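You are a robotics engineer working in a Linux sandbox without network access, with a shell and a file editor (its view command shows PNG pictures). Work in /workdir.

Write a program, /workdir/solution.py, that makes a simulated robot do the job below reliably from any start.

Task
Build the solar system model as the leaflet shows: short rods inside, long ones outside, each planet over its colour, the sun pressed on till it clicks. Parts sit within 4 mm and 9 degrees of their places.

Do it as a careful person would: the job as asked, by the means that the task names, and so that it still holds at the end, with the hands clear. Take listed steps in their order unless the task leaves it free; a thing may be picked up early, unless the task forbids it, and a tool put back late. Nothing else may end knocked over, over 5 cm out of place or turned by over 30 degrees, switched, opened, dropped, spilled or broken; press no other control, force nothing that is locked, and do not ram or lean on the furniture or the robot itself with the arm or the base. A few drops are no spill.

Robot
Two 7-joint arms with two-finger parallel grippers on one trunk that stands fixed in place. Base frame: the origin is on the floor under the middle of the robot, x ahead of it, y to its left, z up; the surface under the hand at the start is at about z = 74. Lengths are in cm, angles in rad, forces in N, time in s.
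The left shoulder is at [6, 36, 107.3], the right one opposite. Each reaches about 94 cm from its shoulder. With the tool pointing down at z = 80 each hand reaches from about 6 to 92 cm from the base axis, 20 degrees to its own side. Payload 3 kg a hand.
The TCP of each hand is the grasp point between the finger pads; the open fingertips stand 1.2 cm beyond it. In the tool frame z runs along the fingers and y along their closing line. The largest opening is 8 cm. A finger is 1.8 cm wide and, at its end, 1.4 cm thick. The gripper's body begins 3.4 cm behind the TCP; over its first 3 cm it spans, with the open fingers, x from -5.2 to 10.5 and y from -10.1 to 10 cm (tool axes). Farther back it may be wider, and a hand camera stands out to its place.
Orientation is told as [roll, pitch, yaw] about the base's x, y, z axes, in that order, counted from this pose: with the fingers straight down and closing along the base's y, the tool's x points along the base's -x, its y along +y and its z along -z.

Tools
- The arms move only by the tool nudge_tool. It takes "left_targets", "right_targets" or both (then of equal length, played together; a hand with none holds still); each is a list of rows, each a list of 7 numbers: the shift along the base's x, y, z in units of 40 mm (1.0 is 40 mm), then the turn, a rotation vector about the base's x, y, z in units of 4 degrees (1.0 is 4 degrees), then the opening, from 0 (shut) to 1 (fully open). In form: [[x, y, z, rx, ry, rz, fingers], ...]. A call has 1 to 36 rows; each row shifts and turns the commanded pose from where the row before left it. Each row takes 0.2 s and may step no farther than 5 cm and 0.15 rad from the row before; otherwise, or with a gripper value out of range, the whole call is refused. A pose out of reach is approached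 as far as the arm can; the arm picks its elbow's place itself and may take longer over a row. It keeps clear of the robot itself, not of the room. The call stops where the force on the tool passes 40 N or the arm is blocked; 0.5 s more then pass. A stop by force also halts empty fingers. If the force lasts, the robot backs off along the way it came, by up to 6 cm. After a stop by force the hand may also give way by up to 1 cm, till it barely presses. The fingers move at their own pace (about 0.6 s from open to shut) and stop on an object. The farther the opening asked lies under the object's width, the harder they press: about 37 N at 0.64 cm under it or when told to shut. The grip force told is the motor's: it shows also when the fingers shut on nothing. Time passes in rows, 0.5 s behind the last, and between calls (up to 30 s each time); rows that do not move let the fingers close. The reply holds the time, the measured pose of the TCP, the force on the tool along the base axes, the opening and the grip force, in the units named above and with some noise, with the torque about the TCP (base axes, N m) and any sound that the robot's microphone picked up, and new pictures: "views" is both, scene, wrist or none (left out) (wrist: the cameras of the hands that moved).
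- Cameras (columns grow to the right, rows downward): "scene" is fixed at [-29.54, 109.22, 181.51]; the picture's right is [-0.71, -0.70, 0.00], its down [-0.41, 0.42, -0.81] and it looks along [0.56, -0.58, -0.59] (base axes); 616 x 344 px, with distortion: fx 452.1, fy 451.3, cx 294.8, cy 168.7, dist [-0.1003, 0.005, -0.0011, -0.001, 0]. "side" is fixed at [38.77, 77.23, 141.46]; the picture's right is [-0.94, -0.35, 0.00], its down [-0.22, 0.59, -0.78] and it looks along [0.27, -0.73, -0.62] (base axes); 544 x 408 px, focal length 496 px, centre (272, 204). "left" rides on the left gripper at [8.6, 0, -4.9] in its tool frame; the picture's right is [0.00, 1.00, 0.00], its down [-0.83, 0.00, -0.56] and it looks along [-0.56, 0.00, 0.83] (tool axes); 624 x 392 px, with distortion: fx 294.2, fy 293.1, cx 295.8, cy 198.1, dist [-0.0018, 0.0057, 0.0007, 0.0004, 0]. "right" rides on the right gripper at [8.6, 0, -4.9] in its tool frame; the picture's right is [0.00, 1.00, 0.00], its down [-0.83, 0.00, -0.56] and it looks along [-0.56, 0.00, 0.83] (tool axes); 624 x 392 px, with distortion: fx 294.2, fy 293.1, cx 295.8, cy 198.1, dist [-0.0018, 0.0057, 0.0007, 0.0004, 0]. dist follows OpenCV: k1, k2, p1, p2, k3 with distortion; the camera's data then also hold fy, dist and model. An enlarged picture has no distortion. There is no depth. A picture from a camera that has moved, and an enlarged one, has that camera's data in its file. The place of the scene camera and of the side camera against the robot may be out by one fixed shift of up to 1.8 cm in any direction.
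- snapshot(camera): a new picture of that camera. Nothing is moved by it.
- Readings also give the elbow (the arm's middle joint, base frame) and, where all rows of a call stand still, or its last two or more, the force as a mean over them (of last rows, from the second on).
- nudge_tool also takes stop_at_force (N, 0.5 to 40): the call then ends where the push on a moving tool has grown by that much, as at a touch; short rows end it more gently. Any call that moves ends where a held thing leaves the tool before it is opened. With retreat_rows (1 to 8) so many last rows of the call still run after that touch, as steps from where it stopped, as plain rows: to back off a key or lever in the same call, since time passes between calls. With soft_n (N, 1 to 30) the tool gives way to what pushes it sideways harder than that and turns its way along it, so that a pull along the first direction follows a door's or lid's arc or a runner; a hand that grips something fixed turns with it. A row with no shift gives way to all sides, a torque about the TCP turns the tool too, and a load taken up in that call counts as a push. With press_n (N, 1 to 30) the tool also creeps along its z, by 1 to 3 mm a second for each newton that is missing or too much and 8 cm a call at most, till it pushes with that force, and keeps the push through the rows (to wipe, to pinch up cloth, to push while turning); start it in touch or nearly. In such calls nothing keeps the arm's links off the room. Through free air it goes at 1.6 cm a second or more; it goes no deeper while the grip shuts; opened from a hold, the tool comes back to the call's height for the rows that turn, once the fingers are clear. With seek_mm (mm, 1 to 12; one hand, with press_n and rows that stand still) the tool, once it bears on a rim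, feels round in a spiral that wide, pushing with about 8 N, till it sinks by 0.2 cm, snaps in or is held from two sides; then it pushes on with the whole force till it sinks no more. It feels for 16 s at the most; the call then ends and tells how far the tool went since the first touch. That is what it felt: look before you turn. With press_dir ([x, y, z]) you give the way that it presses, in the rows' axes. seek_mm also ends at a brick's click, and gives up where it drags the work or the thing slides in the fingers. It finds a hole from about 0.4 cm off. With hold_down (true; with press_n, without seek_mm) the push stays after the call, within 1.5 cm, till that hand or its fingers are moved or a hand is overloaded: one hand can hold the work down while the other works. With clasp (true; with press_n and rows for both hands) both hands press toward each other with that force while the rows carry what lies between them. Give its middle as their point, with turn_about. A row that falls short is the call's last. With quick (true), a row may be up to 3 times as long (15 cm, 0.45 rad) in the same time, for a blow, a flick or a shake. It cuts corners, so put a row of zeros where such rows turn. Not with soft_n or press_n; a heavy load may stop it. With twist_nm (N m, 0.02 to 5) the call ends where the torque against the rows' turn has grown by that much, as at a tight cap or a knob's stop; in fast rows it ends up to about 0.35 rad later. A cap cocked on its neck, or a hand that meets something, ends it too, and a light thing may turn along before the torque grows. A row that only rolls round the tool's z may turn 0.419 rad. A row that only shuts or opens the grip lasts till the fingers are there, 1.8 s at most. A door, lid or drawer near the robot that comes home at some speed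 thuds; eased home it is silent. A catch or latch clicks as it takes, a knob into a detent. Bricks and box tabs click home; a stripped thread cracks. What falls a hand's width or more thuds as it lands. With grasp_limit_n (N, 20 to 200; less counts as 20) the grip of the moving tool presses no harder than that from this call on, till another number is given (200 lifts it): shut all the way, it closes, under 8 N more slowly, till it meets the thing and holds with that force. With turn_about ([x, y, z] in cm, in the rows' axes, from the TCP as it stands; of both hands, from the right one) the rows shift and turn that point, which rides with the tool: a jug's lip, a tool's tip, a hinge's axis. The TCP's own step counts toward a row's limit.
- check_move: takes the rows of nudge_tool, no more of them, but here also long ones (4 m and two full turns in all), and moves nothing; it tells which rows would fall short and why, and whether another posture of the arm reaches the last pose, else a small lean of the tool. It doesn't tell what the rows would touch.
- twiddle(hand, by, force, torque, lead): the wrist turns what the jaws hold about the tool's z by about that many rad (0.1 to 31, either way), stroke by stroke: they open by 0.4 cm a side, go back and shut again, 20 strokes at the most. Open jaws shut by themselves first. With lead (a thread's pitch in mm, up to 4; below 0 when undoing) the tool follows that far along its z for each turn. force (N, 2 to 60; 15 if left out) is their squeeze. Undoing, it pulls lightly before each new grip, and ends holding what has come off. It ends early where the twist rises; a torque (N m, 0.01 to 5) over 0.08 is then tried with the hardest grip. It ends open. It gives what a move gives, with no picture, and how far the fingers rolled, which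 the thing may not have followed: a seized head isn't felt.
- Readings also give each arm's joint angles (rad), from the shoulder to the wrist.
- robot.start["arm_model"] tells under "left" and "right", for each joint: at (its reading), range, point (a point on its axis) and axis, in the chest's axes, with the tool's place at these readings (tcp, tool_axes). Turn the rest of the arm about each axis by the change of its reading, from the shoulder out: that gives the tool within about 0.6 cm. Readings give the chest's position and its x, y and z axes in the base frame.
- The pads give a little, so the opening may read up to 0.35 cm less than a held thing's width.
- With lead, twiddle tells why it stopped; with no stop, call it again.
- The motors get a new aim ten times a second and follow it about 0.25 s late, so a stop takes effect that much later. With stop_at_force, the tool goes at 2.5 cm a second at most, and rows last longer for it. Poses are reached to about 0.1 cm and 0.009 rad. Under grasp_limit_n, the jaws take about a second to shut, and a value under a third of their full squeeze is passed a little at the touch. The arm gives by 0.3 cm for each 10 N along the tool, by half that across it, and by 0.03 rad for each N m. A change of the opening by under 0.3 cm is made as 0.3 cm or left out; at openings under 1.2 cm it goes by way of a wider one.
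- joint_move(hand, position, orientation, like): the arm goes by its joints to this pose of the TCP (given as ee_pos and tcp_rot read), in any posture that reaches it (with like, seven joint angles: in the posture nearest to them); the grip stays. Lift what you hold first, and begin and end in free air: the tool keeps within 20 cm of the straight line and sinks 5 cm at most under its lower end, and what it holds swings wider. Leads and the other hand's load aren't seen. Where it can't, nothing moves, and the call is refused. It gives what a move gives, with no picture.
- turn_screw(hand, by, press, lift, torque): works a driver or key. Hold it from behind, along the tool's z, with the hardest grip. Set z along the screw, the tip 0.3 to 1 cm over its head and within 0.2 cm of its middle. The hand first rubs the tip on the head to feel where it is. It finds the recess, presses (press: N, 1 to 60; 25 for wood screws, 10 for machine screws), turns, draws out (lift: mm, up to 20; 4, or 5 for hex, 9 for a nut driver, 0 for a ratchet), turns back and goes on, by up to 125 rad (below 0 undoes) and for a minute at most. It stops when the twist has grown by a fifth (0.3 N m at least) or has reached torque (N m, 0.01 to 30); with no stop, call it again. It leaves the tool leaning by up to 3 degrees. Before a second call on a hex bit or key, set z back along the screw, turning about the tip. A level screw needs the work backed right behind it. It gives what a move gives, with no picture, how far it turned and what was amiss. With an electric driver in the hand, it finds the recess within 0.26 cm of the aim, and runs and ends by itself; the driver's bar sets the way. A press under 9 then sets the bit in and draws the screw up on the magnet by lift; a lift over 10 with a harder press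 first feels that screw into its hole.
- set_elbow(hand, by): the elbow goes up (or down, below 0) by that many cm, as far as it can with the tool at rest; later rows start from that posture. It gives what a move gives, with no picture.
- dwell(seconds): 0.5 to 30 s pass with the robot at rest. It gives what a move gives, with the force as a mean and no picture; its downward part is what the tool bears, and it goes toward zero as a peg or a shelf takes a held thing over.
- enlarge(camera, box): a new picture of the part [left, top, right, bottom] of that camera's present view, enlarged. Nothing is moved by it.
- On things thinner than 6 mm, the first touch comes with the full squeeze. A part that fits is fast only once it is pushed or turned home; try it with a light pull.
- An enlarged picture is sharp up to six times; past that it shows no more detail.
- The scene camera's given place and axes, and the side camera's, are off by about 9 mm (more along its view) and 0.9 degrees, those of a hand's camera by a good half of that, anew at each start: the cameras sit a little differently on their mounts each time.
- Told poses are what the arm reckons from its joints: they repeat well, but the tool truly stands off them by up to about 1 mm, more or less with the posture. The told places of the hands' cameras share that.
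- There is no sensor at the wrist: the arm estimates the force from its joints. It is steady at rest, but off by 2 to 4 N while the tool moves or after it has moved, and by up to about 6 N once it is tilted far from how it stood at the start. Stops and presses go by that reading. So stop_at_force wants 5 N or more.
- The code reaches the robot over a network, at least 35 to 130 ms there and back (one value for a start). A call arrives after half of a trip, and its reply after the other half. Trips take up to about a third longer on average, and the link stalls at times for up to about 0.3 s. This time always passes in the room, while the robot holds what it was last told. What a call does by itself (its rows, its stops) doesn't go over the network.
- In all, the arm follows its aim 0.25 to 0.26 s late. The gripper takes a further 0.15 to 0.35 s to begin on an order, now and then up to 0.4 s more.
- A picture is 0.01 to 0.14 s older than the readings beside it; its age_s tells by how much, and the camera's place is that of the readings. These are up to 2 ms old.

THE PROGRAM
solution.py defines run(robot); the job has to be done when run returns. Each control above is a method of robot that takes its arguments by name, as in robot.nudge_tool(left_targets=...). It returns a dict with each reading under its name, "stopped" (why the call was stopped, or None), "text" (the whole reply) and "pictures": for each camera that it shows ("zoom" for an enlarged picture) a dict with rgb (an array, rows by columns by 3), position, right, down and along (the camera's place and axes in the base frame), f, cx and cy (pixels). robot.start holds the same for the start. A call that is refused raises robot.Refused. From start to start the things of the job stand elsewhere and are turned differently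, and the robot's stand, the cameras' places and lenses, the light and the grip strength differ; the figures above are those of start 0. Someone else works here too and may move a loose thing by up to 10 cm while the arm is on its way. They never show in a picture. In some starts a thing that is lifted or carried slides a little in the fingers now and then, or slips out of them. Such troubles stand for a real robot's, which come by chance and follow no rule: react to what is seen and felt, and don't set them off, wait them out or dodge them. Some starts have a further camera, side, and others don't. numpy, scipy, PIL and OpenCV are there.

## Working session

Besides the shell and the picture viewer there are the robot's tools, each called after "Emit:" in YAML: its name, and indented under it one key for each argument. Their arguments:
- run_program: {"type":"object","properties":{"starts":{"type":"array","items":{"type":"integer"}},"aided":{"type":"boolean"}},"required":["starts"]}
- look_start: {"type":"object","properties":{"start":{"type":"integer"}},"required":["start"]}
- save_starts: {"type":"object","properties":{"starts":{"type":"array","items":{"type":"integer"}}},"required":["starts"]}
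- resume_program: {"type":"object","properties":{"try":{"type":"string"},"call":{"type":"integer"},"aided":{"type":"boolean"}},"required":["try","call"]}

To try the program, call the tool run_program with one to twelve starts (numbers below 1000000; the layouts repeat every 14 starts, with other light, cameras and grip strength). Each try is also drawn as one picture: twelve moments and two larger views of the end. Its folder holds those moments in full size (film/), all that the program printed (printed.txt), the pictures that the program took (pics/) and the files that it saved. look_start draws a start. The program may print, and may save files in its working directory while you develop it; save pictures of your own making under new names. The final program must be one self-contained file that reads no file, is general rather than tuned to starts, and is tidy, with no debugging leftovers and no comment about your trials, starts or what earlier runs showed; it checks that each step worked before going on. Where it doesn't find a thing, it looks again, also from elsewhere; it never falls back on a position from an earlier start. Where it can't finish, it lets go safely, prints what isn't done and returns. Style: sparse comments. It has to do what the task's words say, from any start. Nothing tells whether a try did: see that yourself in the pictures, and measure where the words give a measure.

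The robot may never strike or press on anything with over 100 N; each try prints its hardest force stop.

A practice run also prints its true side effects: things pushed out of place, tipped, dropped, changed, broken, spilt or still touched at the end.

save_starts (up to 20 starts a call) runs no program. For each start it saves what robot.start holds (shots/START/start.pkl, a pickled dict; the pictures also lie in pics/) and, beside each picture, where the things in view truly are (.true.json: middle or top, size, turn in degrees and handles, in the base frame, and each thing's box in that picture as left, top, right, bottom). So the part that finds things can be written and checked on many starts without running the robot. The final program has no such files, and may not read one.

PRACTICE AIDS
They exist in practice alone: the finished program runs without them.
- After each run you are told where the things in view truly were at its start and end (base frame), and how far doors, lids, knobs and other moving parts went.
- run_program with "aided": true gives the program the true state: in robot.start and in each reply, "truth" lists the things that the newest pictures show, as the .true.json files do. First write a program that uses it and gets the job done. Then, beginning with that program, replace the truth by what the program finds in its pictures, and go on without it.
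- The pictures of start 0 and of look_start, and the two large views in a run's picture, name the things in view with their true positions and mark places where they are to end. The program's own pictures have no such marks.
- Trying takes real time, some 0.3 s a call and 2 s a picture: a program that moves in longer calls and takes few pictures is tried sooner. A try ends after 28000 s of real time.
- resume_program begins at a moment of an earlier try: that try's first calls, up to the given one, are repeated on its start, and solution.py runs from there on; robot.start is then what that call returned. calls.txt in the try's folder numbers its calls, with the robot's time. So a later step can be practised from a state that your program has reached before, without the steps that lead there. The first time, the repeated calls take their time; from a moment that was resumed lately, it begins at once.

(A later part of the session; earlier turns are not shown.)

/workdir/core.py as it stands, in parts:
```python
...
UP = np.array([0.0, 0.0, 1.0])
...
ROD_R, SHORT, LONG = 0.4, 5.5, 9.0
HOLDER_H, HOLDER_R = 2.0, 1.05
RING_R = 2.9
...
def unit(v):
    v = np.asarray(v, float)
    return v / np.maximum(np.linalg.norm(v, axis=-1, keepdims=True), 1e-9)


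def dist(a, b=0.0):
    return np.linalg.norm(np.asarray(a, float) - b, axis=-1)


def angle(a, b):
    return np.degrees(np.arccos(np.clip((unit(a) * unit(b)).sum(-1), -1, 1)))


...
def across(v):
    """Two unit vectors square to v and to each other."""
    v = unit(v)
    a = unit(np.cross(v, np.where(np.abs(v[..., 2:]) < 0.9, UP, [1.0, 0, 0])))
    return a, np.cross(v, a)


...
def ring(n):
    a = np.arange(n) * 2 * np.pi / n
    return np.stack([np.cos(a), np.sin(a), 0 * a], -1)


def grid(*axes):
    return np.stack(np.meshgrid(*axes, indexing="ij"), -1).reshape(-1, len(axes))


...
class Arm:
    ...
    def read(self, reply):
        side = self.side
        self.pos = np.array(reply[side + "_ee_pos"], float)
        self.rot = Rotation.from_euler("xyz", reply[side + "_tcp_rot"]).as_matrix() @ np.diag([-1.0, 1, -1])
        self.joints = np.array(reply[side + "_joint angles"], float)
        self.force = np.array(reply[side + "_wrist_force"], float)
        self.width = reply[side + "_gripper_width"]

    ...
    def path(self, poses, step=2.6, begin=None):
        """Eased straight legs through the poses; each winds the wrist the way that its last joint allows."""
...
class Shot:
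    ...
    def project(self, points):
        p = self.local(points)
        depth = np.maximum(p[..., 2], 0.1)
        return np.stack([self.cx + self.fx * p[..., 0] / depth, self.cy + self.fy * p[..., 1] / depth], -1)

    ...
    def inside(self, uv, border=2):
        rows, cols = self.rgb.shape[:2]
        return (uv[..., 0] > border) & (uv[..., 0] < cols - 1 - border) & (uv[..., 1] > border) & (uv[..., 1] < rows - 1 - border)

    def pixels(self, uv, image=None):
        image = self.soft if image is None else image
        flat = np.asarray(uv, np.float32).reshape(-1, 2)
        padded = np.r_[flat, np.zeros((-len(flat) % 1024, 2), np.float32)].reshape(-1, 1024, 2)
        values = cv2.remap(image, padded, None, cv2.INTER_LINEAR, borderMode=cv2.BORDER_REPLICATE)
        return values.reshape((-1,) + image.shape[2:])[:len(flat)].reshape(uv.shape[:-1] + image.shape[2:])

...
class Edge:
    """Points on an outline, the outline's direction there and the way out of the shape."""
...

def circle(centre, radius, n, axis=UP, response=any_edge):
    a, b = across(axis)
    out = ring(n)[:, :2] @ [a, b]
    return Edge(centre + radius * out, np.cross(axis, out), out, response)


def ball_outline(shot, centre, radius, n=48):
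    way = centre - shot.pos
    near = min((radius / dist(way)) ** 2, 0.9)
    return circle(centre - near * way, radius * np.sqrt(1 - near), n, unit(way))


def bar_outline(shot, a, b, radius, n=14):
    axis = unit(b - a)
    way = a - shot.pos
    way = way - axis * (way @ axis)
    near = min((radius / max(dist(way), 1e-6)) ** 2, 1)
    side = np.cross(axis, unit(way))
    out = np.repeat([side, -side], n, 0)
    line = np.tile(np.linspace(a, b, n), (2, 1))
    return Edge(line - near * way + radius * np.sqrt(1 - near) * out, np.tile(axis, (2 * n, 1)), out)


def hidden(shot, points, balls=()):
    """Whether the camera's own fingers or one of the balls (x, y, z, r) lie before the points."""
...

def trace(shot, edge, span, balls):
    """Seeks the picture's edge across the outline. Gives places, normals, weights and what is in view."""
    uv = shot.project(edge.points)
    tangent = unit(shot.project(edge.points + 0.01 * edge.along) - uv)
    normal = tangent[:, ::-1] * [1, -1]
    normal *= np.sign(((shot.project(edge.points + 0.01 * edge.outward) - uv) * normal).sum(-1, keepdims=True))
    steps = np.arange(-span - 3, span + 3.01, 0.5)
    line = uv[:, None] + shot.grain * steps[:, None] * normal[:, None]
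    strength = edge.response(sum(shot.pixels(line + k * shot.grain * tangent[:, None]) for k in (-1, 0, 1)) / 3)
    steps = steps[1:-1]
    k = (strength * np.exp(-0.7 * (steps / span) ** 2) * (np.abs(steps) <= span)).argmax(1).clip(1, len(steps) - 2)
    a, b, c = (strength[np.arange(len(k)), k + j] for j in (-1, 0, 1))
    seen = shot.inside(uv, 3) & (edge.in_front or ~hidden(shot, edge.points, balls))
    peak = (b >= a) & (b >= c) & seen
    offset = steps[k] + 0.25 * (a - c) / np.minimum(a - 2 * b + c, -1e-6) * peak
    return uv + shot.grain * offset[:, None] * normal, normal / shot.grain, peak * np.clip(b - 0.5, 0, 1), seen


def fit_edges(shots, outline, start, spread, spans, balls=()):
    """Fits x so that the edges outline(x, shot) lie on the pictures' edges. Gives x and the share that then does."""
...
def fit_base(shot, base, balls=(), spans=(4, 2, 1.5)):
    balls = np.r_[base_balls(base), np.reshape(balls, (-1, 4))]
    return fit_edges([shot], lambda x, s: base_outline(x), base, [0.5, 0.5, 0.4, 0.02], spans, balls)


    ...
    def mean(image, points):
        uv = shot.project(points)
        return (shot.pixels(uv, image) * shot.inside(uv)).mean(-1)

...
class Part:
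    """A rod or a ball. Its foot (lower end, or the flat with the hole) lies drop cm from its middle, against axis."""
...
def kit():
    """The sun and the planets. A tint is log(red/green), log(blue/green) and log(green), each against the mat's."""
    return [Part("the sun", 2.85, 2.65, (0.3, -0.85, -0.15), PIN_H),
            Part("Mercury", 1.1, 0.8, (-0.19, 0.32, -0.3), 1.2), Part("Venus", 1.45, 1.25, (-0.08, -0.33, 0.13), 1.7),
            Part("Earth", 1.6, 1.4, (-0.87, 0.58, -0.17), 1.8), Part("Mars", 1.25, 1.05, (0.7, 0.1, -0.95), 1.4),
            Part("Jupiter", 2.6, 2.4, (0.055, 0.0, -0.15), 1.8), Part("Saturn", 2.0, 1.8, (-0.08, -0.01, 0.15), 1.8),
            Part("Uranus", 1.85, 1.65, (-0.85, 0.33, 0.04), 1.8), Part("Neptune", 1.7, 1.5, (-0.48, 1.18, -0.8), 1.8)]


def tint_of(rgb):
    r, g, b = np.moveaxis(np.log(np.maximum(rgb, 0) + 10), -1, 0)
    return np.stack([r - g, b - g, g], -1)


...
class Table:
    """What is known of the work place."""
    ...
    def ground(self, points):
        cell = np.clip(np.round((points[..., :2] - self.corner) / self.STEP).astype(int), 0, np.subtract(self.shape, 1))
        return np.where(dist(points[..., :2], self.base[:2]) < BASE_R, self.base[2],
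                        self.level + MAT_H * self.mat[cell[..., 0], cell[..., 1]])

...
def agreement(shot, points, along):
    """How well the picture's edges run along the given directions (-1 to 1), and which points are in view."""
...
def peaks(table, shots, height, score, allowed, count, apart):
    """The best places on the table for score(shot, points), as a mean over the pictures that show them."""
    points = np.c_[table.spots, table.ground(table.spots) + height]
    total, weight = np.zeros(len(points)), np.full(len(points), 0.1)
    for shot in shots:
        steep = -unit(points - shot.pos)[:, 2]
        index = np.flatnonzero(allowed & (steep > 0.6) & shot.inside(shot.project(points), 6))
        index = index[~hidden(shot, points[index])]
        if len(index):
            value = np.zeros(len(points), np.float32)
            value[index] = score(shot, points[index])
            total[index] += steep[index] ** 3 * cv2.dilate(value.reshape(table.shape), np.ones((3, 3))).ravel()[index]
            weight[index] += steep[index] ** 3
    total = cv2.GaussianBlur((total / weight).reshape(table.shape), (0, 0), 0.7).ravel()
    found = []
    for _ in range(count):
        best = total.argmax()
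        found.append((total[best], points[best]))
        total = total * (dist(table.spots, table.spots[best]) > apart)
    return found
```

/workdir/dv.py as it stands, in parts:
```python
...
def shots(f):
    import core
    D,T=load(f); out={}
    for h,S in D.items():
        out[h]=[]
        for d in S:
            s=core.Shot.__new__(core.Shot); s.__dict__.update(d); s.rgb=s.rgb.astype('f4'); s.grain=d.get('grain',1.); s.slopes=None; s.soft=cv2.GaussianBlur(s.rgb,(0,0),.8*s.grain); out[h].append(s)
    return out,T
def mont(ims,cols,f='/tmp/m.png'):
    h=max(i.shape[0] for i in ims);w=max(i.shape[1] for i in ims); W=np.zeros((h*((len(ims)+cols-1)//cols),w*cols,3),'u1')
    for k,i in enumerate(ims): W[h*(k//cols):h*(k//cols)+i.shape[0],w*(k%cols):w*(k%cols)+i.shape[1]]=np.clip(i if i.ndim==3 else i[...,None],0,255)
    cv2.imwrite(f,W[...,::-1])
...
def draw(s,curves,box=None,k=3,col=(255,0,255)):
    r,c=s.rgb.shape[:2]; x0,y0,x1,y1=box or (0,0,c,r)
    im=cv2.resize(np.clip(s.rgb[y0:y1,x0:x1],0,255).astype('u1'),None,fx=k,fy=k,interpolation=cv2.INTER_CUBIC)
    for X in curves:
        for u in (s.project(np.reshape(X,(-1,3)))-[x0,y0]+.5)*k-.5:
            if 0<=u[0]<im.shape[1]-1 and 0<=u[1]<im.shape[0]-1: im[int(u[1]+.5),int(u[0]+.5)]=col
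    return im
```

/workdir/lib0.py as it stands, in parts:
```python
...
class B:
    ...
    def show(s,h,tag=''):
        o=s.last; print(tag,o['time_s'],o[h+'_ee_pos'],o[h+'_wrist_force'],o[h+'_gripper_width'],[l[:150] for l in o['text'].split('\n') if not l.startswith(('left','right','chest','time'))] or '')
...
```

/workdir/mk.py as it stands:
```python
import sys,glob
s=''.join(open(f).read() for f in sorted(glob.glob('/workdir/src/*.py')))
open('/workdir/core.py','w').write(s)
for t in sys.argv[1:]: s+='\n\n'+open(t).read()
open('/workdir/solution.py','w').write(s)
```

View /tmp/m.png

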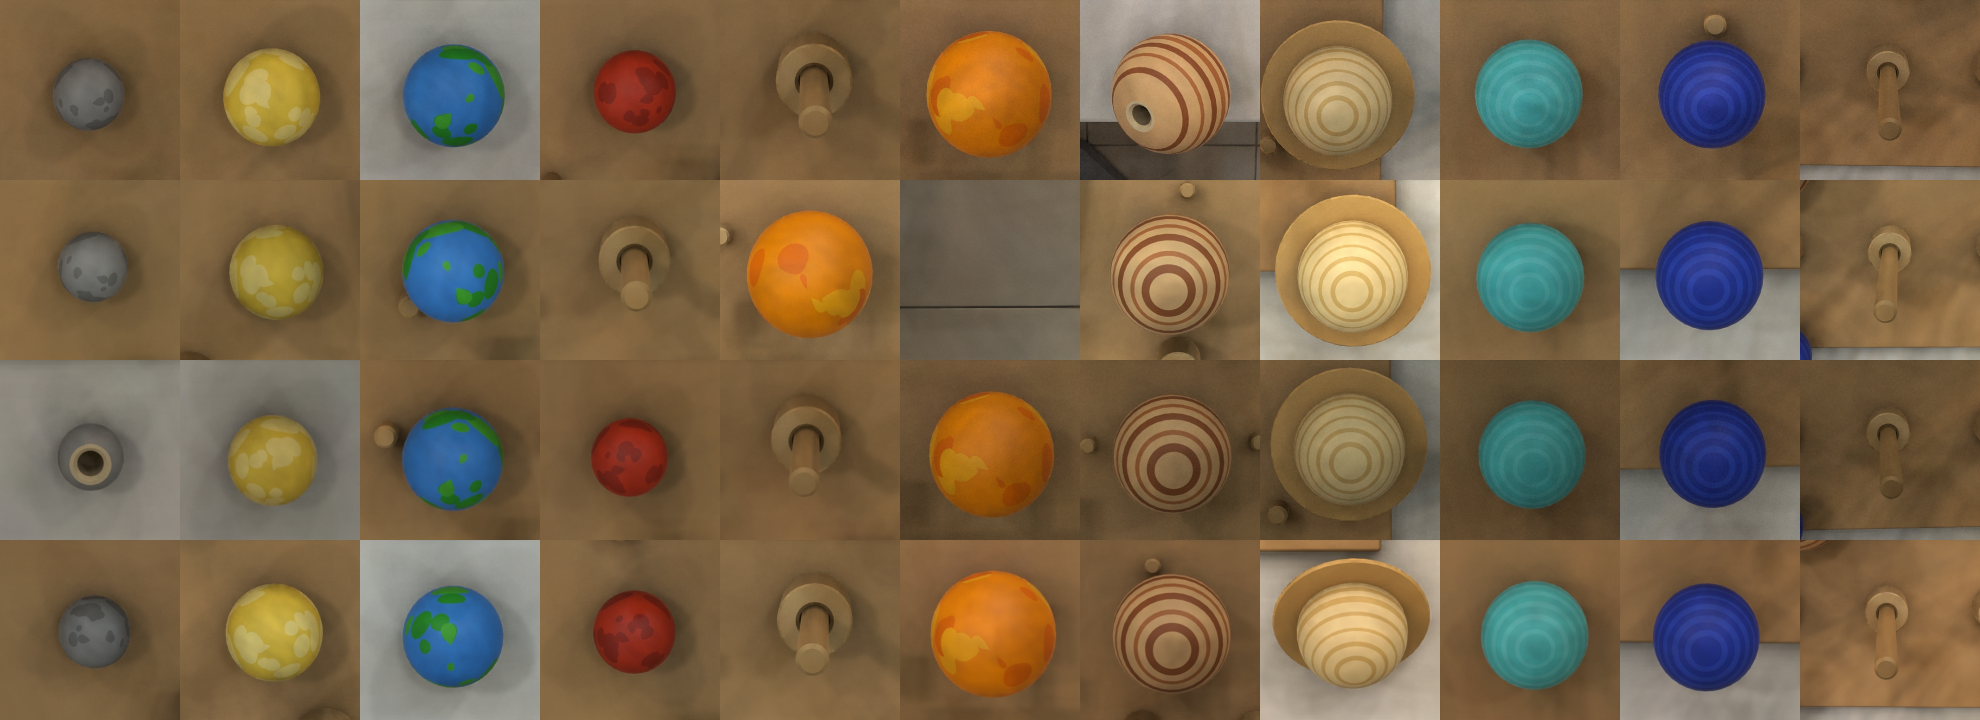

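```bash
cd /workdir && cat > /tmp/t.py <<'E'
import sys; sys.path.insert(0,'/workdir')
import dv,core,numpy as np,time
from core import *
ims=[]; K={p.name:p for p in kit()}; R={}
for f in('010_start6','010_start21','010_start11','010_start27'):
    S,T=dv.shots(f'runs/{f}/survey.pkl')
    tb=[t for t in T if t['name']=='model base'][0]['centre']
    for h in('left','right'):
      b=np.mean([fit_base(s,np.r_[tb[:2],76.4,0])[0] for s in S[h][3:]],0); dz=b[2]-76.4
      for s in S[h+'z']:
        if 'rod' in s.name:
            L=5.5 if 'short' in s.name else 9
            def ol(x,s):
                f=np.r_[x[:2],74.6+dz]; return [circle(f+x[2]*UP,x[3],32),circle(f+x[2]*UP,x[4],24),circle(f+L*UP,x[5],24),bar_outline(s,f+3.3*UP,f+(L-.3)*UP,x[6])]
            x,sh=fit_edges([s],ol,np.r_[s.at[:2]+b[:2]-tb[:2],2,1.05,.52,.4,.4],[.3,.3,.5,.1,.05,.03,.03],(8,5,3,2,1.5)); print(h,s.name,x,round(sh,2),b[:3]-[*tb[:2],76.4])
            ims.append(dv.draw(s,[e.points for e in ol(x,s)],(170,0,450,388),1))
        else:
            p=K[s.name]; x,sh=fit_edges([s],lambda x,s:[ball_outline(s,x,p.radius)],s.at,[.4,.4,.5],(10,5,3,1.5))
            x2,sh2=fit_edges([s],lambda x,s:[ball_outline(s,x[:3],x[3])],np.r_[s.at+dz*UP,p.radius],[.4,.4,.001,.5],(10,5,3,1.5))
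            R.setdefault(s.name,[]).append(np.r_[x[2]-s.at[2]-dz+.05,sh,x2[3]].round(2).tolist())
for k in R: print(k,R[k])
dv.mont(ims,8)
E
python3 /tmp/t.py
```

```text
left short rod [68.711 28.594  2.033  1.08   0.538  0.364  0.394] 0.55 [ 0.161 -0.069  0.003]
right long rod [ 68.636 -30.196   1.938   1.088   0.535   0.394   0.399] 0.67 [ 0.049  0.127 -0.047]
left short rod [68.509 33.569  2.026  1.081  0.533  0.364  0.398] 0.51 [-0.031 -0.042 -0.169]
right long rod [ 68.584 -25.216   1.876   1.079   0.522   0.393   0.399] 0.69 [ 0.006  0.151 -0.082]
left short rod [68.77  43.834  1.901  1.088  0.534  0.395  0.401] 0.52 [0.268 0.122 0.014]
right long rod [ 68.512 -15.248   1.831   1.075   0.513   0.395   0.399] 0.62 [-0.033  0.049 -0.114]
left short rod [69.54  22.093  1.997  1.085  0.536  0.367  0.398] 0.57 [ 0.151 -0.037 -0.093]
right long rod [ 69.491 -36.621   1.615   1.106   0.538   0.329   0.405] 0.56 [ 0.08   0.251 -0.127]
Mercury [[-0.1, 0.73, 1.07], [0.06, 0.92, 1.1], [0.13, 0.98, 1.1], [0.1, 0.88, 1.1]]
Venus [[-0.05, 0.94, 1.44], [0.05, 0.79, 1.45], [-0.14, 1.0, 1.44], [0.1, 0.94, 1.45]]
Earth [[-0.15, 0.75, 1.58], [-0.4, 0.58, 1.52], [-0.46, 0.35, 1.54], [-0.02, 0.9, 1.59]]
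Mars [[-0.21, 1.0, 1.23], [0.14, 0.02, 1.52], [-0.3, 1.0, 1.23], [-0.11, 1.0, 1.24]]
the sun [[0.38, 0.9, 2.9], [0.48, 0.75, 2.91], [0.42, 0.79, 2.91], [0.44, 0.75, 2.91]]
Jupiter [[-0.48, 0.54, 2.53], [-1.12, 0.42, 2.42], [-1.29, 0.35, 2.42], [-1.0, 0.52, 2.42]]
Saturn [[-0.55, 0.19, 1.83], [0.08, 0.81, 2.0], [-0.03, 0.69, 1.99], [0.19, 0.53, 2.01]]
Uranus [[0.0, 1.0, 1.85], [0.06, 0.98, 1.85], [0.0, 1.0, 1.85], [0.04, 1.0, 1.85]]
Neptune [[0.52, 1.0, 1.74], [0.6, 1.0, 1.75], [0.53, 1.0, 1.74], [0.57, 1.0, 1.74]]
```

View /tmp/m.png

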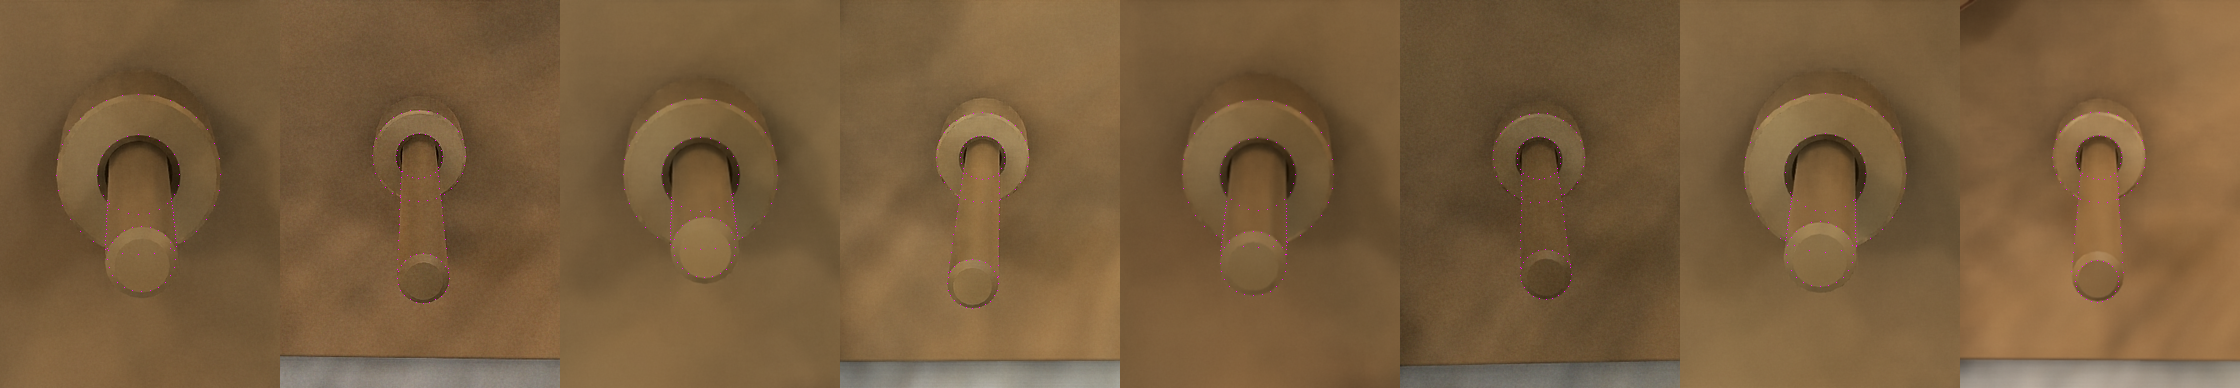

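```bash
cd /workdir
python3 - <<'E'
s=open('/workdir/src/a_head.py').read()
s=s.replace("HOLDER_H, HOLDER_R = 2.0, 1.05","HOLDER_H, HOLDER_R, RIM_R, PEG_H = 2.0, 1.1, 0.55, 0.6")
s=s.replace('''def grid(*axes):''','''def globe(n):
    """Evenly spread directions."""
    z, a = np.linspace(1, -1, n), np.arange(n) * np.pi * (3 - np.sqrt(5))
    return np.c_[np.sqrt(1 - z * z) * np.cos(a), np.sqrt(1 - z * z) * np.sin(a), z]


def around(axes, n):
    """For each axis, n directions square to it."""
    a, b = (v[..., None, :] for v in across(axes))
    return ring(n)[:, :1] * a + ring(n)[:, 1:2] * b


def span_of(half, step):
    return np.arange(-int(half / step + 1e-6), int(half / step + 1e-6) + 1) * step


def grid(*axes):''')
open('/workdir/src/a_head.py','w').write(s)
s=open('/workdir/src/d_fit.py').read()
s=s.replace('''def circle(centre, radius, n, axis=UP, response=any_edge):
    a, b = across(axis)
    out = ring(n)[:, :2] @ [a, b]
    return Edge(centre + radius * out, np.cross(axis, out), out, response)


def ball_outline(shot, centre, radius, n=48):
    way = centre - shot.pos
    near = min((radius / dist(way)) ** 2, 0.9)
    return circle(centre - near * way, radius * np.sqrt(1 - near), n, unit(way))


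def bar_outline(shot, a, b, radius, n=14):
    axis = unit(b - a)
    way = a - shot.pos
    way = way - axis * (way @ axis)
    near = min((radius / max(dist(way), 1e-6)) ** 2, 1)
    side = np.cross(axis, unit(way))
    out = np.repeat([side, -side], n, 0)
    line = np.tile(np.linspace(a, b, n), (2, 1))
    return Edge(line - near * way + radius * np.sqrt(1 - near) * out, np.tile(axis, (2 * n, 1)), out)
''','''# The outlines take one pose or an array of them.

def circle(centre, radius, n, axis=UP):
    out = around(axis + 0 * centre, n)
    return Edge(centre[..., None, :] + radius * out, np.cross(axis[..., None, :], out), out)


def ball_outline(shot, centre, radius, n=48):
    way = centre - shot.pos
    near = np.minimum((radius / dist(way)) ** 2, 0.9)[..., None]
    return circle(centre - near * way, radius * np.sqrt(1 - near[..., None]), n, unit(way))


def rod_outline(shot, foot, axis, begin, length, n=12):
    """The sides of a rod from begin cm over its foot on, its top, and its foot's end if that lies bare."""
    foot, axis = (v[..., None, :] for v in np.broadcast_arrays(foot, axis))
    way = foot - shot.pos
    way = way - axis * (way * axis).sum(-1, keepdims=True)
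    near = np.minimum((ROD_R / np.maximum(dist(way), 1e-6)) ** 2, 1)[..., None]
    side = unit(np.cross(axis, way))
    out = np.repeat([1, -1], n)[:, None] * side
    t = np.tile(np.linspace(begin + 0.15, length - 0.15, n), 2)[:, None]
    edges = [Edge(foot + t * axis - near * way + ROD_R * np.sqrt(1 - near) * out, axis + 0 * out, out)]
    for t, sign in ((length - 0.07, 1), (0.07, -1))[:1 if begin else 2]:
        end = foot + t * axis
        facing = sign * ((shot.pos - end) * axis).sum(-1, keepdims=True) > 0
        a = np.linspace(0.15, np.pi - 0.15, n)[:, None]
        a = np.where(facing, 2 * a, -a)
        out = np.cos(a) * side + np.sin(a) * unit(way)
        edges.append(Edge(end + ROD_R * out, np.cross(axis, out), out))
    return edges


def holder_outline(foot, n=24):
    return [circle(foot + HOLDER_H * UP, radius, k) for radius, k in ((HOLDER_R - 0.02, n), (RIM_R - 0.02, n // 2))]
''')
s=s.replace('''def trace(shot, edge''','''def agreement(shot, edges):
    """How well the picture's edges run along the outline, from -1 to 1."""
    if shot.slopes is None:
        logs = cv2.GaussianBlur(np.log(np.maximum(shot.soft, 0) + 20), (0, 0), 0.5 * shot.grain) * shot.grain
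        gx, gy = (cv2.Sobel(logs, -1, *order, scale=1 / 8) for order in ((1, 0), (0, 1)))
        xx, yy, xy = (gx * gx).sum(-1), (gy * gy).sum(-1), (gx * gy).sum(-1)
        shot.slopes = np.stack([yy - xx, -2 * xy], -1) / (xx + yy + FLOOR ** 2)[..., None]
    points, along = (np.concatenate([getattr(e, name) for e in edges], -2) for name in ("points", "along"))
    uv = shot.project(points)
    tx, ty = np.moveaxis(unit(shot.project(points + 0.02 * along) - uv), -1, 0)
    slopes, seen = shot.pixels(uv, shot.slopes), shot.inside(uv)
    value = slopes[..., 0] * (tx * tx - ty * ty) + 2 * slopes[..., 1] * tx * ty
    return (value * seen).sum(-1) / np.maximum(seen.sum(-1), 0.7 * seen.shape[-1])


def trace(shot, edge''')
s+="\nFLOOR=0.02\n"
open('/workdir/src/d_fit.py','w').write(s)
s=open('/workdir/src/f_parts.py').read()
s=s.replace('"the sun", 2.85, 2.65','"the sun", 2.9, 2.7').replace('"Neptune", 1.7, 1.5','"Neptune", 1.75, 1.55')
open('/workdir/src/f_parts.py','w').write(s)
E
cat > src/g_find.py <<'E'


# ---------------------------------------------------------------- finding things on the table

def tint_match(shot, part, centres):
    """From 0 to 1. The worst third of the face does not count on a small ball, since its hole may show."""
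    way = centres - shot.pos
    face = np.concatenate([k * around(way, 8) for k in (0.35, 0.6, 0.78)], 1)
    colours = shot.colours(centres[:, None] + part.radius * face)

    def misfit(rgb):
        off = tint_of(rgb) - shot.mat - part.tint
        return (dist(off[..., :2]) / (0.05 + 0.16 * dist(part.tint[:2]))) ** 2 + (off[..., 2] / 0.35) ** 2

    best = misfit(colours.mean(1))
    if part.radius < 1.8:
        best = np.minimum(best, np.sort(misfit(colours), 1)[:, :12].mean(1) + 0.5)
    return np.exp(-0.25 * best)


def ball_score(shot, part, centres):
    score = tint_match(shot, part, centres)
    likely = score > 0.3
    if likely.any():
        score[likely] *= agreement(shot, [ball_outline(shot, centres[likely], part.radius, 20)])
    return score * likely


def woody(shot, points):
    return np.exp(-(dist(tint_of(shot.colours(points).mean(-2))[..., :2], shot.mat[:2]) / 0.2) ** 4)


def holder_score(shot, feet):
    return agreement(shot, holder_outline(feet, 14)) * woody(shot, feet[:, None] + HOLDER_H * UP + 0.8 * ring(6))


def peg_score(shot, feet):
    top = feet + PEG_H * UP
    glint = np.log(shot.colours(top).sum(-1) + 30) - np.log(shot.colours(circle(top, 0.6, 8).points).sum(-1).mean(-1) + 30)
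    return agreement(shot, [circle(top, 0.36, 8)]) * woody(shot, top[:, None]) * (glint > 0.03)


def peaks(table, shots, height, score, allowed, count=1, apart=2.0):
    """The best places on the table for score(shot, points), as a mean over the pictures that show them."""
    points = np.c_[table.spots, table.ground(table.spots) + height]
    total, weight = np.zeros(len(points)), np.full(len(points), 0.12)
    for shot in shots:
        steep = -unit(points - shot.pos)[:, 2]
        index = np.flatnonzero(allowed & (steep > 0.7) & shot.inside(shot.project(points), 10))
        index = index[~hidden(shot, points[index])]
        if len(index):
            value = np.zeros(len(points), np.float32)
            value[index] = score(shot, points[index])
            total[index] += steep[index] ** 3 * cv2.dilate(value.reshape(table.shape), np.ones((3, 3))).ravel()[index]
            weight[index] += steep[index] ** 3
    total = cv2.GaussianBlur((total / weight).reshape(table.shape), (0, 0), 0.7).ravel()
    found = []
    for _ in range(count):
        best = total.argmax()
        found.append((total[best], points[best]))
        total = total * (dist(table.spots, table.spots[best]) > apart)
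    return found


def rod_in_holder(shots, foot):
    """The length of the rod that seems to stand in this holder, and by how much it beats the other length."""
    feet = foot + grid(span_of(0.3, 0.1), span_of(0.3, 0.1), [0])
    scores = {SHORT: [], LONG: []}
    for shot in shots:
        ends = foot + np.array([[0, 0, 0], [0, 0, SHORT], [0, 0, LONG]])
        if shot.inside(shot.project(ends), 6).all() and not hidden(shot, ends).any() and angle(shot.pos - foot, UP) < 45:
            ring_fit = agreement(shot, holder_outline(feet))
            for length, found in scores.items():
                found.append((ring_fit + agreement(shot, rod_outline(shot, feet, UP, length - 3.0, length, 8))).max() - ring_fit.max())
    return {k: round(float(np.mean(v)), 2) for k, v in scores.items()}
E
python3 mk.py; cat > /tmp/t.py <<'E'
import sys; sys.path.insert(0,'/workdir')
import dv,core,numpy as np,time
from core import *
NM={'grey planet':'Mercury','yellow planet':'Venus','blue and green planet':'Earth','red planet':'Mars','striped brown planet':'Jupiter','ringed planet':'Saturn','teal planet':'Uranus'}
for core.FLOOR in (.02,.012):
  for f in('010_start6','010_start21','010_start11','010_start27'):
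    S,T=dv.shots(f'runs/{f}/survey.pkl'); tr={NM.get(t['name']):np.array(t['centre']) for t in T}
    c=T[0]['centre']; al=S['left']+S['right']; b=np.mean([fit_base(s,np.r_[c[:2],76.4,0])[0] for s in S['left'][3:]+S['right'][3:]],0)
    tb=Table(b,al); allowed=dist(tb.spots,tb.base[:2])>15; o=[]; t=time.time()
    for p in kit():
        F=peaks(tb,al,p.drop+.05,lambda s,c:ball_score(s,p,c),allowed,2,p.radius+1.5)
        o.append(f"{p.name[-4:]} {F[0][0]:.2f}/{F[1][0]:.2f}"+('' if p.name not in tr or dist(F[0][1],tr[p.name])<.6 else ' BAD'))
    print(o,round(time.time()-t,1))
    R=np.array([t['centre'][:2] for t in T if 'rod' in t['name']])
    F=peaks(tb,al,0,holder_score,allowed,11,2); print('  ',[f"{v:.2f}"+(str(list(rod_in_holder(al,c).values()))+'SL'[c[1]<b[1]] if dist(R,c[:2]).min()<.5 else str(c[:2].round())) for v,c in F])
    if core.FLOOR==.02: F=peaks(tb,al,0,peg_score,allowed&(tb.mat.ravel()>0)&(dist(tb.spots[:,None],R).min(1)>2),14,2); print('  peg',[f"{v:.2f} {c[0]:.0f},{c[1]-b[1]:.0f}" for v,c in F])
E
python3 /tmp/t.py
```

```text
[' sun 0.82/0.00', 'cury 0.63/0.28', 'enus 0.75/0.01', 'arth 0.83/0.38', 'Mars 0.80/0.00', 'iter 0.60/0.20', 'turn 0.53/0.33', 'anus 0.78/0.43', 'tune 0.87/0.00'] 12.6Traceback (most recent call last):
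  File "/tmp/t.py", line 15, in <module>
    F=peaks(tb,al,0,holder_score,allowed,11,2); print('  ',[f"{v:.2f}"+(str(list(rod_in_holder(al,c).values()))+'SL'[c[1]<b[1]] if dist(R,c[:2]).min()<.5 else str(c[:2].round())) for v,c in F])
                                                                                                                ~~~~^^^^^^^^^^^
TypeError: string indices must be integers, not 'numpy.bool'
```

```bash
cd /workdir && sed -i "s/'SL'\[c\[1\]<b\[1\]\]/'SL'[int(c[1]<b[1])]/" /tmp/t.py && python3 /tmp/t.py
```

```text
[' sun 0.82/0.00', 'cury 0.63/0.28', 'enus 0.75/0.01', 'arth 0.83/0.38', 'Mars 0.80/0.00', 'iter 0.60/0.20', 'turn 0.53/0.33', 'anus 0.78/0.43', 'tune 0.87/0.00'] 12.3
   ['0.50[0.49, 0.04]S', '0.48[0.54, 0.11]S', '0.47[0.41, 0.68]L', '0.47[0.36, -0.05]S', '0.46[0.55, 0.11]S', '0.42[0.37, 0.63]L', '0.42[0.52, 0.73]L', '0.40[0.5, 0.6]L', '0.35[ 80. -44.]', '0.29[ 53. -25.]', '0.23[ 77. -44.]']
  peg ['0.56 81,21', '0.54 77,-37', '0.53 81,27', '0.46 81,38', '0.44 81,33', '0.37 77,-21', '0.26 66,-40', '0.25 82,-39', '0.23 71,-28', '0.22 79,-38', '0.21 84,-34', '0.21 77,-29', '0.21 69,24', '0.19 66,-32']
[' sun 0.84/0.00', 'cury 0.68/0.34', 'enus 0.70/0.01', 'arth 0.79/0.39', 'Mars 0.59/0.00', 'iter 0.59/0.19', 'turn 0.71/0.23', 'anus 0.80/0.42', 'tune 0.90/0.00'] 13.1
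   ['0.55[0.58, 0.03]S', '0.52[0.25, 0.54]L', '0.52[0.48, 0.07]S', '0.48[0.38, 0.04]S', '0.46[0.46, 0.77]L', '0.43[0.31, -0.06]S', '0.42[0.42, 0.61]L', '0.39[0.36, 0.56]L', '0.31[ 63. -39.]', '0.26[ 74. -21.]', '0.24[80. 39.]']
  peg ['0.73 86,-30', '0.64 80,27', '0.50 77,-29', '0.46 81,21', '0.42 80,33', '0.39 77,-37', '0.38 80,38', '0.27 77,-21', '0.21 71,-35', '0.20 66,-38', '0.20 63,-39', '0.19 65,-41', '0.18 71,-19', '0.16 63,-23']
[' sun 0.82/0.00', 'cury 0.65/0.29', 'enus 0.71/0.02', 'arth 0.83/0.36', 'Mars 0.82/0.00', 'iter 0.57/0.20', 'turn 0.58/0.39', 'anus 0.78/0.48', 'tune 0.90/0.01'] 12.6
   ['0.59[0.36, 0.09]S', '0.55[0.42, 0.09]S', '0.47[0.45, 0.07]S', '0.44[0.43, -0.14]S', '0.44[0.39, 0.64]L', '0.44[0.41, 0.63]L', '0.40[0.48, 0.55]L', '0.37[0.49, 0.61]L', '0.31[ 78. -15.]', '0.27[ 80. -29.]', '0.24[59. 49.]']
  peg ['0.57 77,-37', '0.51 81,21', '0.48 81,39', '0.42 77,-21', '0.38 81,33', '0.33 77,-29', '0.25 83,-40', '0.21 67,34', '0.19 70,30', '0.18 80,-40', '0.18 70,-23', '0.18 78,-26', '0.17 81,27', '0.16 81,-41']
[' sun 0.78/0.00', 'cury 0.62/0.31', 'enus 0.71/0.02', 'arth 0.85/0.38', 'Mars 0.85/0.00', 'iter 0.61/0.18', 'turn 0.64/0.24', 'anus 0.76/0.53', 'tune 0.82/0.00'] 12.2
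   ['0.56[0.31, 0.71]L', '0.56[0.57, 0.09]S', '0.52[0.41, 0.03]S', '0.48[0.36, 0.62]L', '0.47[0.46, 0.67]L', '0.44[0.49, 0.04]S', '0.43[0.61, 0.11]S', '0.39[0.37, 0.61]L', '0.33[ 60. -52.]', '0.32[85.  7.]', '0.32[ 75. -32.]']
  peg ['0.60 82,27', '0.51 78,-29', '0.50 82,21', '0.50 82,33', '0.47 82,38', '0.41 78,-37', '0.31 73,-39', '0.26 70,30', '0.23 73,-31', '0.20 73,-24', '0.19 76,-21', '0.18 70,23', '0.17 69,35', '0.17 68,-34']
[' sun 0.83/0.00', 'cury 0.65/0.34', 'enus 0.76/0.01', 'arth 0.83/0.39', 'Mars 0.81/0.00', 'iter 0.62/0.23', 'turn 0.56/0.33', 'anus 0.79/0.46', 'tune 0.87/0.00'] 12.0
   ['0.51[0.51, 0.06]S', '0.49[0.57, 0.13]S', '0.49[0.42, 0.69]L', '0.48[0.39, -0.05]S', '0.47[0.56, 0.13]S', '0.43[0.4, 0.65]L', '0.42[0.53, 0.76]L', '0.40[0.52, 0.62]L', '0.38[ 80. -44.]', '0.31[ 54. -25.]', '0.27[80. 16.]']
[' sun 0.86/0.00', 'cury 0.70/0.36', 'enus 0.73/0.01', 'arth 0.79/0.40', 'Mars 0.59/0.00', 'iter 0.63/0.24', 'turn 0.74/0.30', 'anus 0.81/0.44', 'tune 0.90/0.01'] 13.7
   ['0.56[0.6, 0.03]S', '0.54[0.51, 0.07]S', '0.53[0.27, 0.57]L', '0.50[0.4, 0.05]S', '0.47[0.47, 0.78]L', '0.44[0.32, -0.08]S', '0.42[0.44, 0.63]L', '0.40[0.37, 0.6]L', '0.34[ 63. -39.]', '0.32[80. 39.]', '0.26[ 74. -21.]']
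[' sun 0.83/0.00', 'cury 0.67/0.34', 'enus 0.73/0.02', 'arth 0.84/0.37', 'Mars 0.83/0.00', 'iter 0.60/0.25', 'turn 0.62/0.46', 'anus 0.78/0.51', 'tune 0.90/0.01'] 13.8
   ['0.60[0.39, 0.1]S', '0.56[0.45, 0.08]S', '0.49[0.46, 0.08]S', '0.46[0.44, -0.2]S', '0.45[0.42, 0.66]L', '0.44[0.43, 0.66]L', '0.42[0.49, 0.57]L', '0.38[0.5, 0.62]L', '0.32[ 78. -15.]', '0.30[ 80. -29.]', '0.30[80. 49.]']
[' sun 0.79/0.00', 'cury 0.64/0.36', 'enus 0.73/0.02', 'arth 0.86/0.39', 'Mars 0.86/0.00', 'iter 0.65/0.22', 'turn 0.65/0.30', 'anus 0.77/0.57', 'tune 0.83/0.00'] 13.2
   ['0.58[0.34, 0.74]L', '0.57[0.59, 0.09]S', '0.54[0.42, 0.04]S', '0.50[0.38, 0.65]L', '0.48[0.48, 0.7]L', '0.45[0.5, 0.06]S', '0.44[0.63, 0.15]S', '0.40[0.38, 0.62]L', '0.35[85.  7.]', '0.34[ 60. -52.]', '0.33[81. 10.]']
```

```bash
cd /workdir && python3 - <<'E'
s=open('/workdir/src/d_fit.py').read()
s=s.replace("FLOOR ** 2","0.018 ** 2").replace("\nFLOOR=0.02\n","")
open('/workdir/src/d_fit.py','w').write(s)
E
cat > src/h_close.py <<'E'


# ---------------------------------------------------------------- measuring one thing from near by

def tipped(axis, by):
    """The axis, tipped by two small angles (or by an array of such pairs)."""
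    return unit(axis + np.asarray(by) @ np.array(across(axis)))


def measure_ball(shot, part, guess, normal, reach, slack):
    """Seeks the ball within reach in a plane through guess, and slack off it. Gives middle, ring's axis and score."""
    way = unit(guess - shot.pos)
    steps = grid(span_of(reach, 0.06), span_of(reach, 0.06), [-slack, 0, slack])
    centres = guess + steps[:, :2] @ np.array(across(normal)) + steps[:, 2:] * way
    score = agreement(shot, [ball_outline(shot, centres, part.radius, 32)]) - 0.03 * (steps[:, 2] != 0)
    centre, score = centres[score.argmax()], score.max()
    frame = np.array([*across(way), way])
    spread = [0.2, 0.2, slack / 3]
    if part.name != "Saturn":
        x, _ = fit_edges([shot], lambda x, s: [ball_outline(s, centre + x @ frame, part.radius)], np.zeros(3), spread, (2.5, 1.5))
        return centre + x @ frame, None, score
    normals = globe(3000)
    normals = normals[normals @ way < -0.2]
    ring_fit = agreement(shot, [circle(centre, RING_R, 40, normals)])
    normal = normals[ring_fit.argmax()]

    def outline(x, s):
        middle = centre + x[:3] @ frame
        return [ball_outline(s, middle, part.radius), circle(middle, RING_R, 48, tipped(normal, x[3:]))]

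    x, _ = fit_edges([shot], outline, np.zeros(5), spread + [0.1, 0.1], (3, 2, 1.5))
    return centre + x[:3] @ frame, tipped(normal, x[3:]), (score + ring_fit.max()) / 2


def hole_of(shot, part, centre):
    """The way from the ball's middle to its hole, if that shows: a dark disc in a pale rim."""
    ways = globe(int(1500 * part.radius ** 2))
    ways = ways[(ways * unit(shot.pos - centre - part.drop * ways)).sum(-1) > 0.4]
    mouth, out = (centre + part.drop * ways)[:, None], around(ways, 12)
    grey = np.log(np.maximum(shot.soft.sum(-1), 0) + 30)
    bore = shot.colours(mouth - 0.1 * ways[:, None] + 0.25 * out, grey)
    rim = mouth + (0.72 if part.name == "the sun" else 0.6) * out
    pale = dist(tint_of(shot.colours(rim).mean(1))[:, :2] - shot.mat[:2], (-0.1, 0.15))
    score = np.percentile(shot.colours(rim, grey), 20, axis=1) - np.percentile(bore, 80, axis=1) - np.maximum(pale - 0.15, 0)
    return ways[score.argmax()], score.max()


def bands_of(shot, part, centre):
    """The axis of a banded ball (either way round), if its bands show clearly."""
    ways = globe(12000)
    points = centre + part.radius * ways
    keep = ((ways * unit(shot.pos - points)).sum(-1) > 0.55) & shot.inside(shot.project(points), 6) & ~hidden(shot, points)
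    ways, points = ways[keep], points[keep]
    logs = np.log(np.maximum(shot.soft, 0) + 20)
    size = shot.fx * part.radius / dist(centre, shot.pos)
    detail = (cv2.GaussianBlur(logs, (0, 0), size / 80) - cv2.GaussianBlur(logs, (0, 0), size / 25)).sum(-1)
    along = sum((shot.colours(points + 0.02 * a, detail) - shot.colours(points - 0.02 * a, detail))[:, None] * np.cross(ways, a)
                for a in across(ways))
    weight = np.minimum(dist(along) / np.percentile(dist(along), 75), 1) ** 2
    along, trust = unit(along), weight
    for _ in range(6):
        axis = np.linalg.eigh((along * trust[:, None]).T @ along)[1][:, 0]
        trust = weight / (1 + (along @ axis / 0.15) ** 2)
    return axis, trust.sum() / weight.sum()


def measure_rod(shot, part, top, axis, begin, moves, spread):
    """Tries the rod at each move (a shift of its top, then a change of its axis), and refines the best one."""
    length = 2 * part.drop
    tops, axes = top + moves[:, :3], unit(axis + moves[:, 3:])
    score = agreement(shot, rod_outline(shot, tops - length * axes, axes, begin, length))
    k = score.argmax()

    def pose(x):
        move = moves[k] + x @ spread
        new = unit(axis + move[3:])
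        return top + move[:3] - length * new, new

    x, _ = fit_edges([shot], lambda x, s: rod_outline(s, *pose(x), begin, length, 16), np.zeros(len(spread)),
                     np.ones(len(spread)), (2.5, 1.5))
    foot, axis = pose(x)
    return foot + part.drop * axis, axis, score[k]
E
python3 mk.py; cat > /tmp/t.py <<'E'
import sys; sys.path.insert(0,'/workdir')
import dv,core,numpy as np,time
from core import *
ims=[]; K={p.name:p for p in kit()}; R={}
for f in('010_start6','010_start21','010_start11','010_start27'):
    S,T=dv.shots(f'runs/{f}/survey.pkl')
    tb=[t for t in T if t['name']=='model base'][0]['centre']
    for h in('left','right'):
      b=np.mean([fit_base(s,np.r_[tb[:2],76.4,0])[0] for s in S[h][3:]],0); dz=b[2]-76.4
      for s in S[h+'z']:
        t=time.time()
        if 'rod' in s.name:
            o=[]
            for L in(5.5,9):
                p=Part('rod',.4,L/2); mv=np.c_[grid(span_of(.7,.04),span_of(.7,.04)),np.zeros((35*35,4))]
                c,a,sc=measure_rod(s,p,np.r_[s.at[:2],74.6+dz+L],UP,2.6,mv,np.diag([.2,.2,.05,.01,.01,0])[:5]); o.append(f'{(c-s.at).round(2)} {a.round(3)[:2]} {sc:.2f}')
            print(s.name,o)
        else:
            p=K[s.name]; g=s.at+(dz-.05)*UP; c,n,sc=measure_ball(s,p,g,UP,1.0,.2); t1=time.time()-t
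            hw,hs=hole_of(s,p,c); ba,bs=bands_of(s,p,c)
            R.setdefault(s.name,[]).append(f"dz{c[2]-g[2]:.2f} sc{sc:.2f} t{tint_match(s,p,c[None])[0]:.2f} hole{hs:.2f}@{angle(hw,-UP):.0f} band{bs:.2f}@{min(angle(ba,UP),angle(ba,-UP)):.1f}"+(f' ring{angle(n,UP):.1f}/{min(angle(n,ba),angle(n,-ba)):.1f}' if n is not None else ''))
            if s.name in('Saturn','Jupiter'): ims.append(dv.draw(s,[ball_outline(s,c,p.radius,200).points]+([circle(c,2.9,300,n).points] if n is not None else []),(110,0,510,388),1))
print(t1,time.time()-t)
for k in R: print(k,*R[k],sep='\n   ')
dv.mont(ims,4)
E
python3 /tmp/t.py
```

```text
short rod ['[ 0.15 -0.11  0.04] [-0.002 -0.002] 0.65', '[ 0.63 -0.05  1.81] [-0.005  0.001] 0.32']
long rod ['[ 0.74  0.18 -1.79] [-0.002 -0.   ] 0.55', '[ 0.11  0.1  -0.05] [-0.001  0.   ] 0.76']
short rod ['[-0.05 -0.14 -0.13] [-0.002 -0.001] 0.62', '[ 0.39 -0.15  1.63] [-0.003  0.001] 0.28']
long rod ['[-0.    0.09 -1.83] [-0.     0.001] 0.56', '[ 0.06  0.09 -0.1 ] [-0.002 -0.   ] 0.82']
short rod ['[0.25 0.13 0.06] [-0.002  0.001] 0.61', '[0.29 0.13 1.81] [ 0.002 -0.001] 0.30']
long rod ['[ 0.53  0.02 -1.86] [-0.001  0.006] 0.55', '[-0.02  0.05 -0.12] [-0.    -0.001] 0.67']
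short rod ['[ 0.08 -0.11 -0.04] [-0.001 -0.001] 0.68', '[ 0.13 -0.11  1.71] [ 0.002 -0.003] 0.33']
long rod ['[ 0.59  0.13 -1.87] [-0.002  0.004] 0.61', '[ 0.14  0.18 -0.15] [-0.001 -0.002] 0.76']
0.041345834732055664 0.058396339416503906
Mercury
   dz-0.04 sc0.94 t0.87 hole-0.20@158 band0.37@16.5
   dz0.03 sc0.95 t0.76 hole-0.22@165 band0.39@16.6
   dz0.07 sc0.96 t0.78 hole0.97@180 band0.84@2.1
   dz0.05 sc0.93 t0.87 hole-0.17@118 band0.39@20.2
Venus
   dz-0.04 sc0.95 t0.78 hole-0.23@164 band0.32@8.5
   dz0.03 sc0.92 t0.92 hole-0.29@159 band0.30@3.2
   dz-0.09 sc0.97 t0.98 hole-0.26@166 band0.32@11.9
   dz0.05 sc0.96 t0.73 hole-0.26@168 band0.31@9.3
Earth
   dz-0.10 sc0.99 t0.86 hole-0.82@149 band0.40@18.5
   dz-0.04 sc0.96 t0.84 hole-0.74@129 band0.44@19.9
   dz-0.04 sc0.97 t0.95 hole-0.78@150 band0.40@16.7
   dz-0.02 sc0.99 t0.83 hole-0.55@119 band0.42@27.5
Mars
   dz-0.15 sc0.98 t0.90 hole-0.70@119 band0.29@10.2
   dz-0.00 sc0.18 t0.00 hole-0.00@113 band0.26@5.6
   dz-0.19 sc0.98 t0.92 hole-0.71@130 band0.31@11.2
   dz-0.08 sc0.99 t0.84 hole-0.69@123 band0.31@11.3
the sun
   dz0.04 sc0.98 t0.87 hole-0.82@143 band0.29@5.7
   dz0.12 sc0.98 t0.80 hole-0.77@152 band0.29@12.7
   dz0.05 sc0.98 t0.88 hole-0.81@148 band0.28@3.3
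   dz0.08 sc0.98 t0.87 hole-0.76@149 band0.34@16.9
Jupiter
   dz-0.06 sc0.95 t0.72 hole0.78@149 band0.87@30.7
   dz-0.31 sc0.85 t0.88 hole-0.08@161 band0.93@1.4
   dz-0.16 sc0.83 t0.98 hole-0.06@164 band0.89@0.9
   dz-0.27 sc0.88 t0.95 hole-0.06@175 band0.93@2.4
Saturn
   dz0.01 sc0.81 t0.81 hole-0.02@138 band0.86@0.1 ring7.1/7.2
   dz0.05 sc0.88 t0.75 hole-0.03@139 band0.90@0.1 ring7.9/7.9
   dz0.00 sc0.81 t0.94 hole-0.02@137 band0.86@0.3 ring8.3/8.5
   dz0.11 sc0.74 t0.80 hole-0.03@152 band0.90@29.5 ring22.2/7.3
Uranus
   dz-0.00 sc0.99 t0.86 hole-0.67@145 band0.57@0.6
   dz0.05 sc0.99 t0.90 hole-0.69@123 band0.71@0.2
   dz0.00 sc0.99 t0.96 hole-0.70@180 band0.55@0.5
   dz0.03 sc0.99 t0.85 hole-0.69@148 band0.78@0.1
Neptune
   dz-0.05 sc0.99 t0.92 hole-0.95@128 band0.62@0.4
   dz0.00 sc0.99 t0.95 hole-0.95@180 band0.74@0.1
   dz-0.05 sc0.99 t0.99 hole-0.98@180 band0.57@0.2
   dz-0.01 sc0.99 t0.91 hole-0.99@133 band0.82@0.0
```

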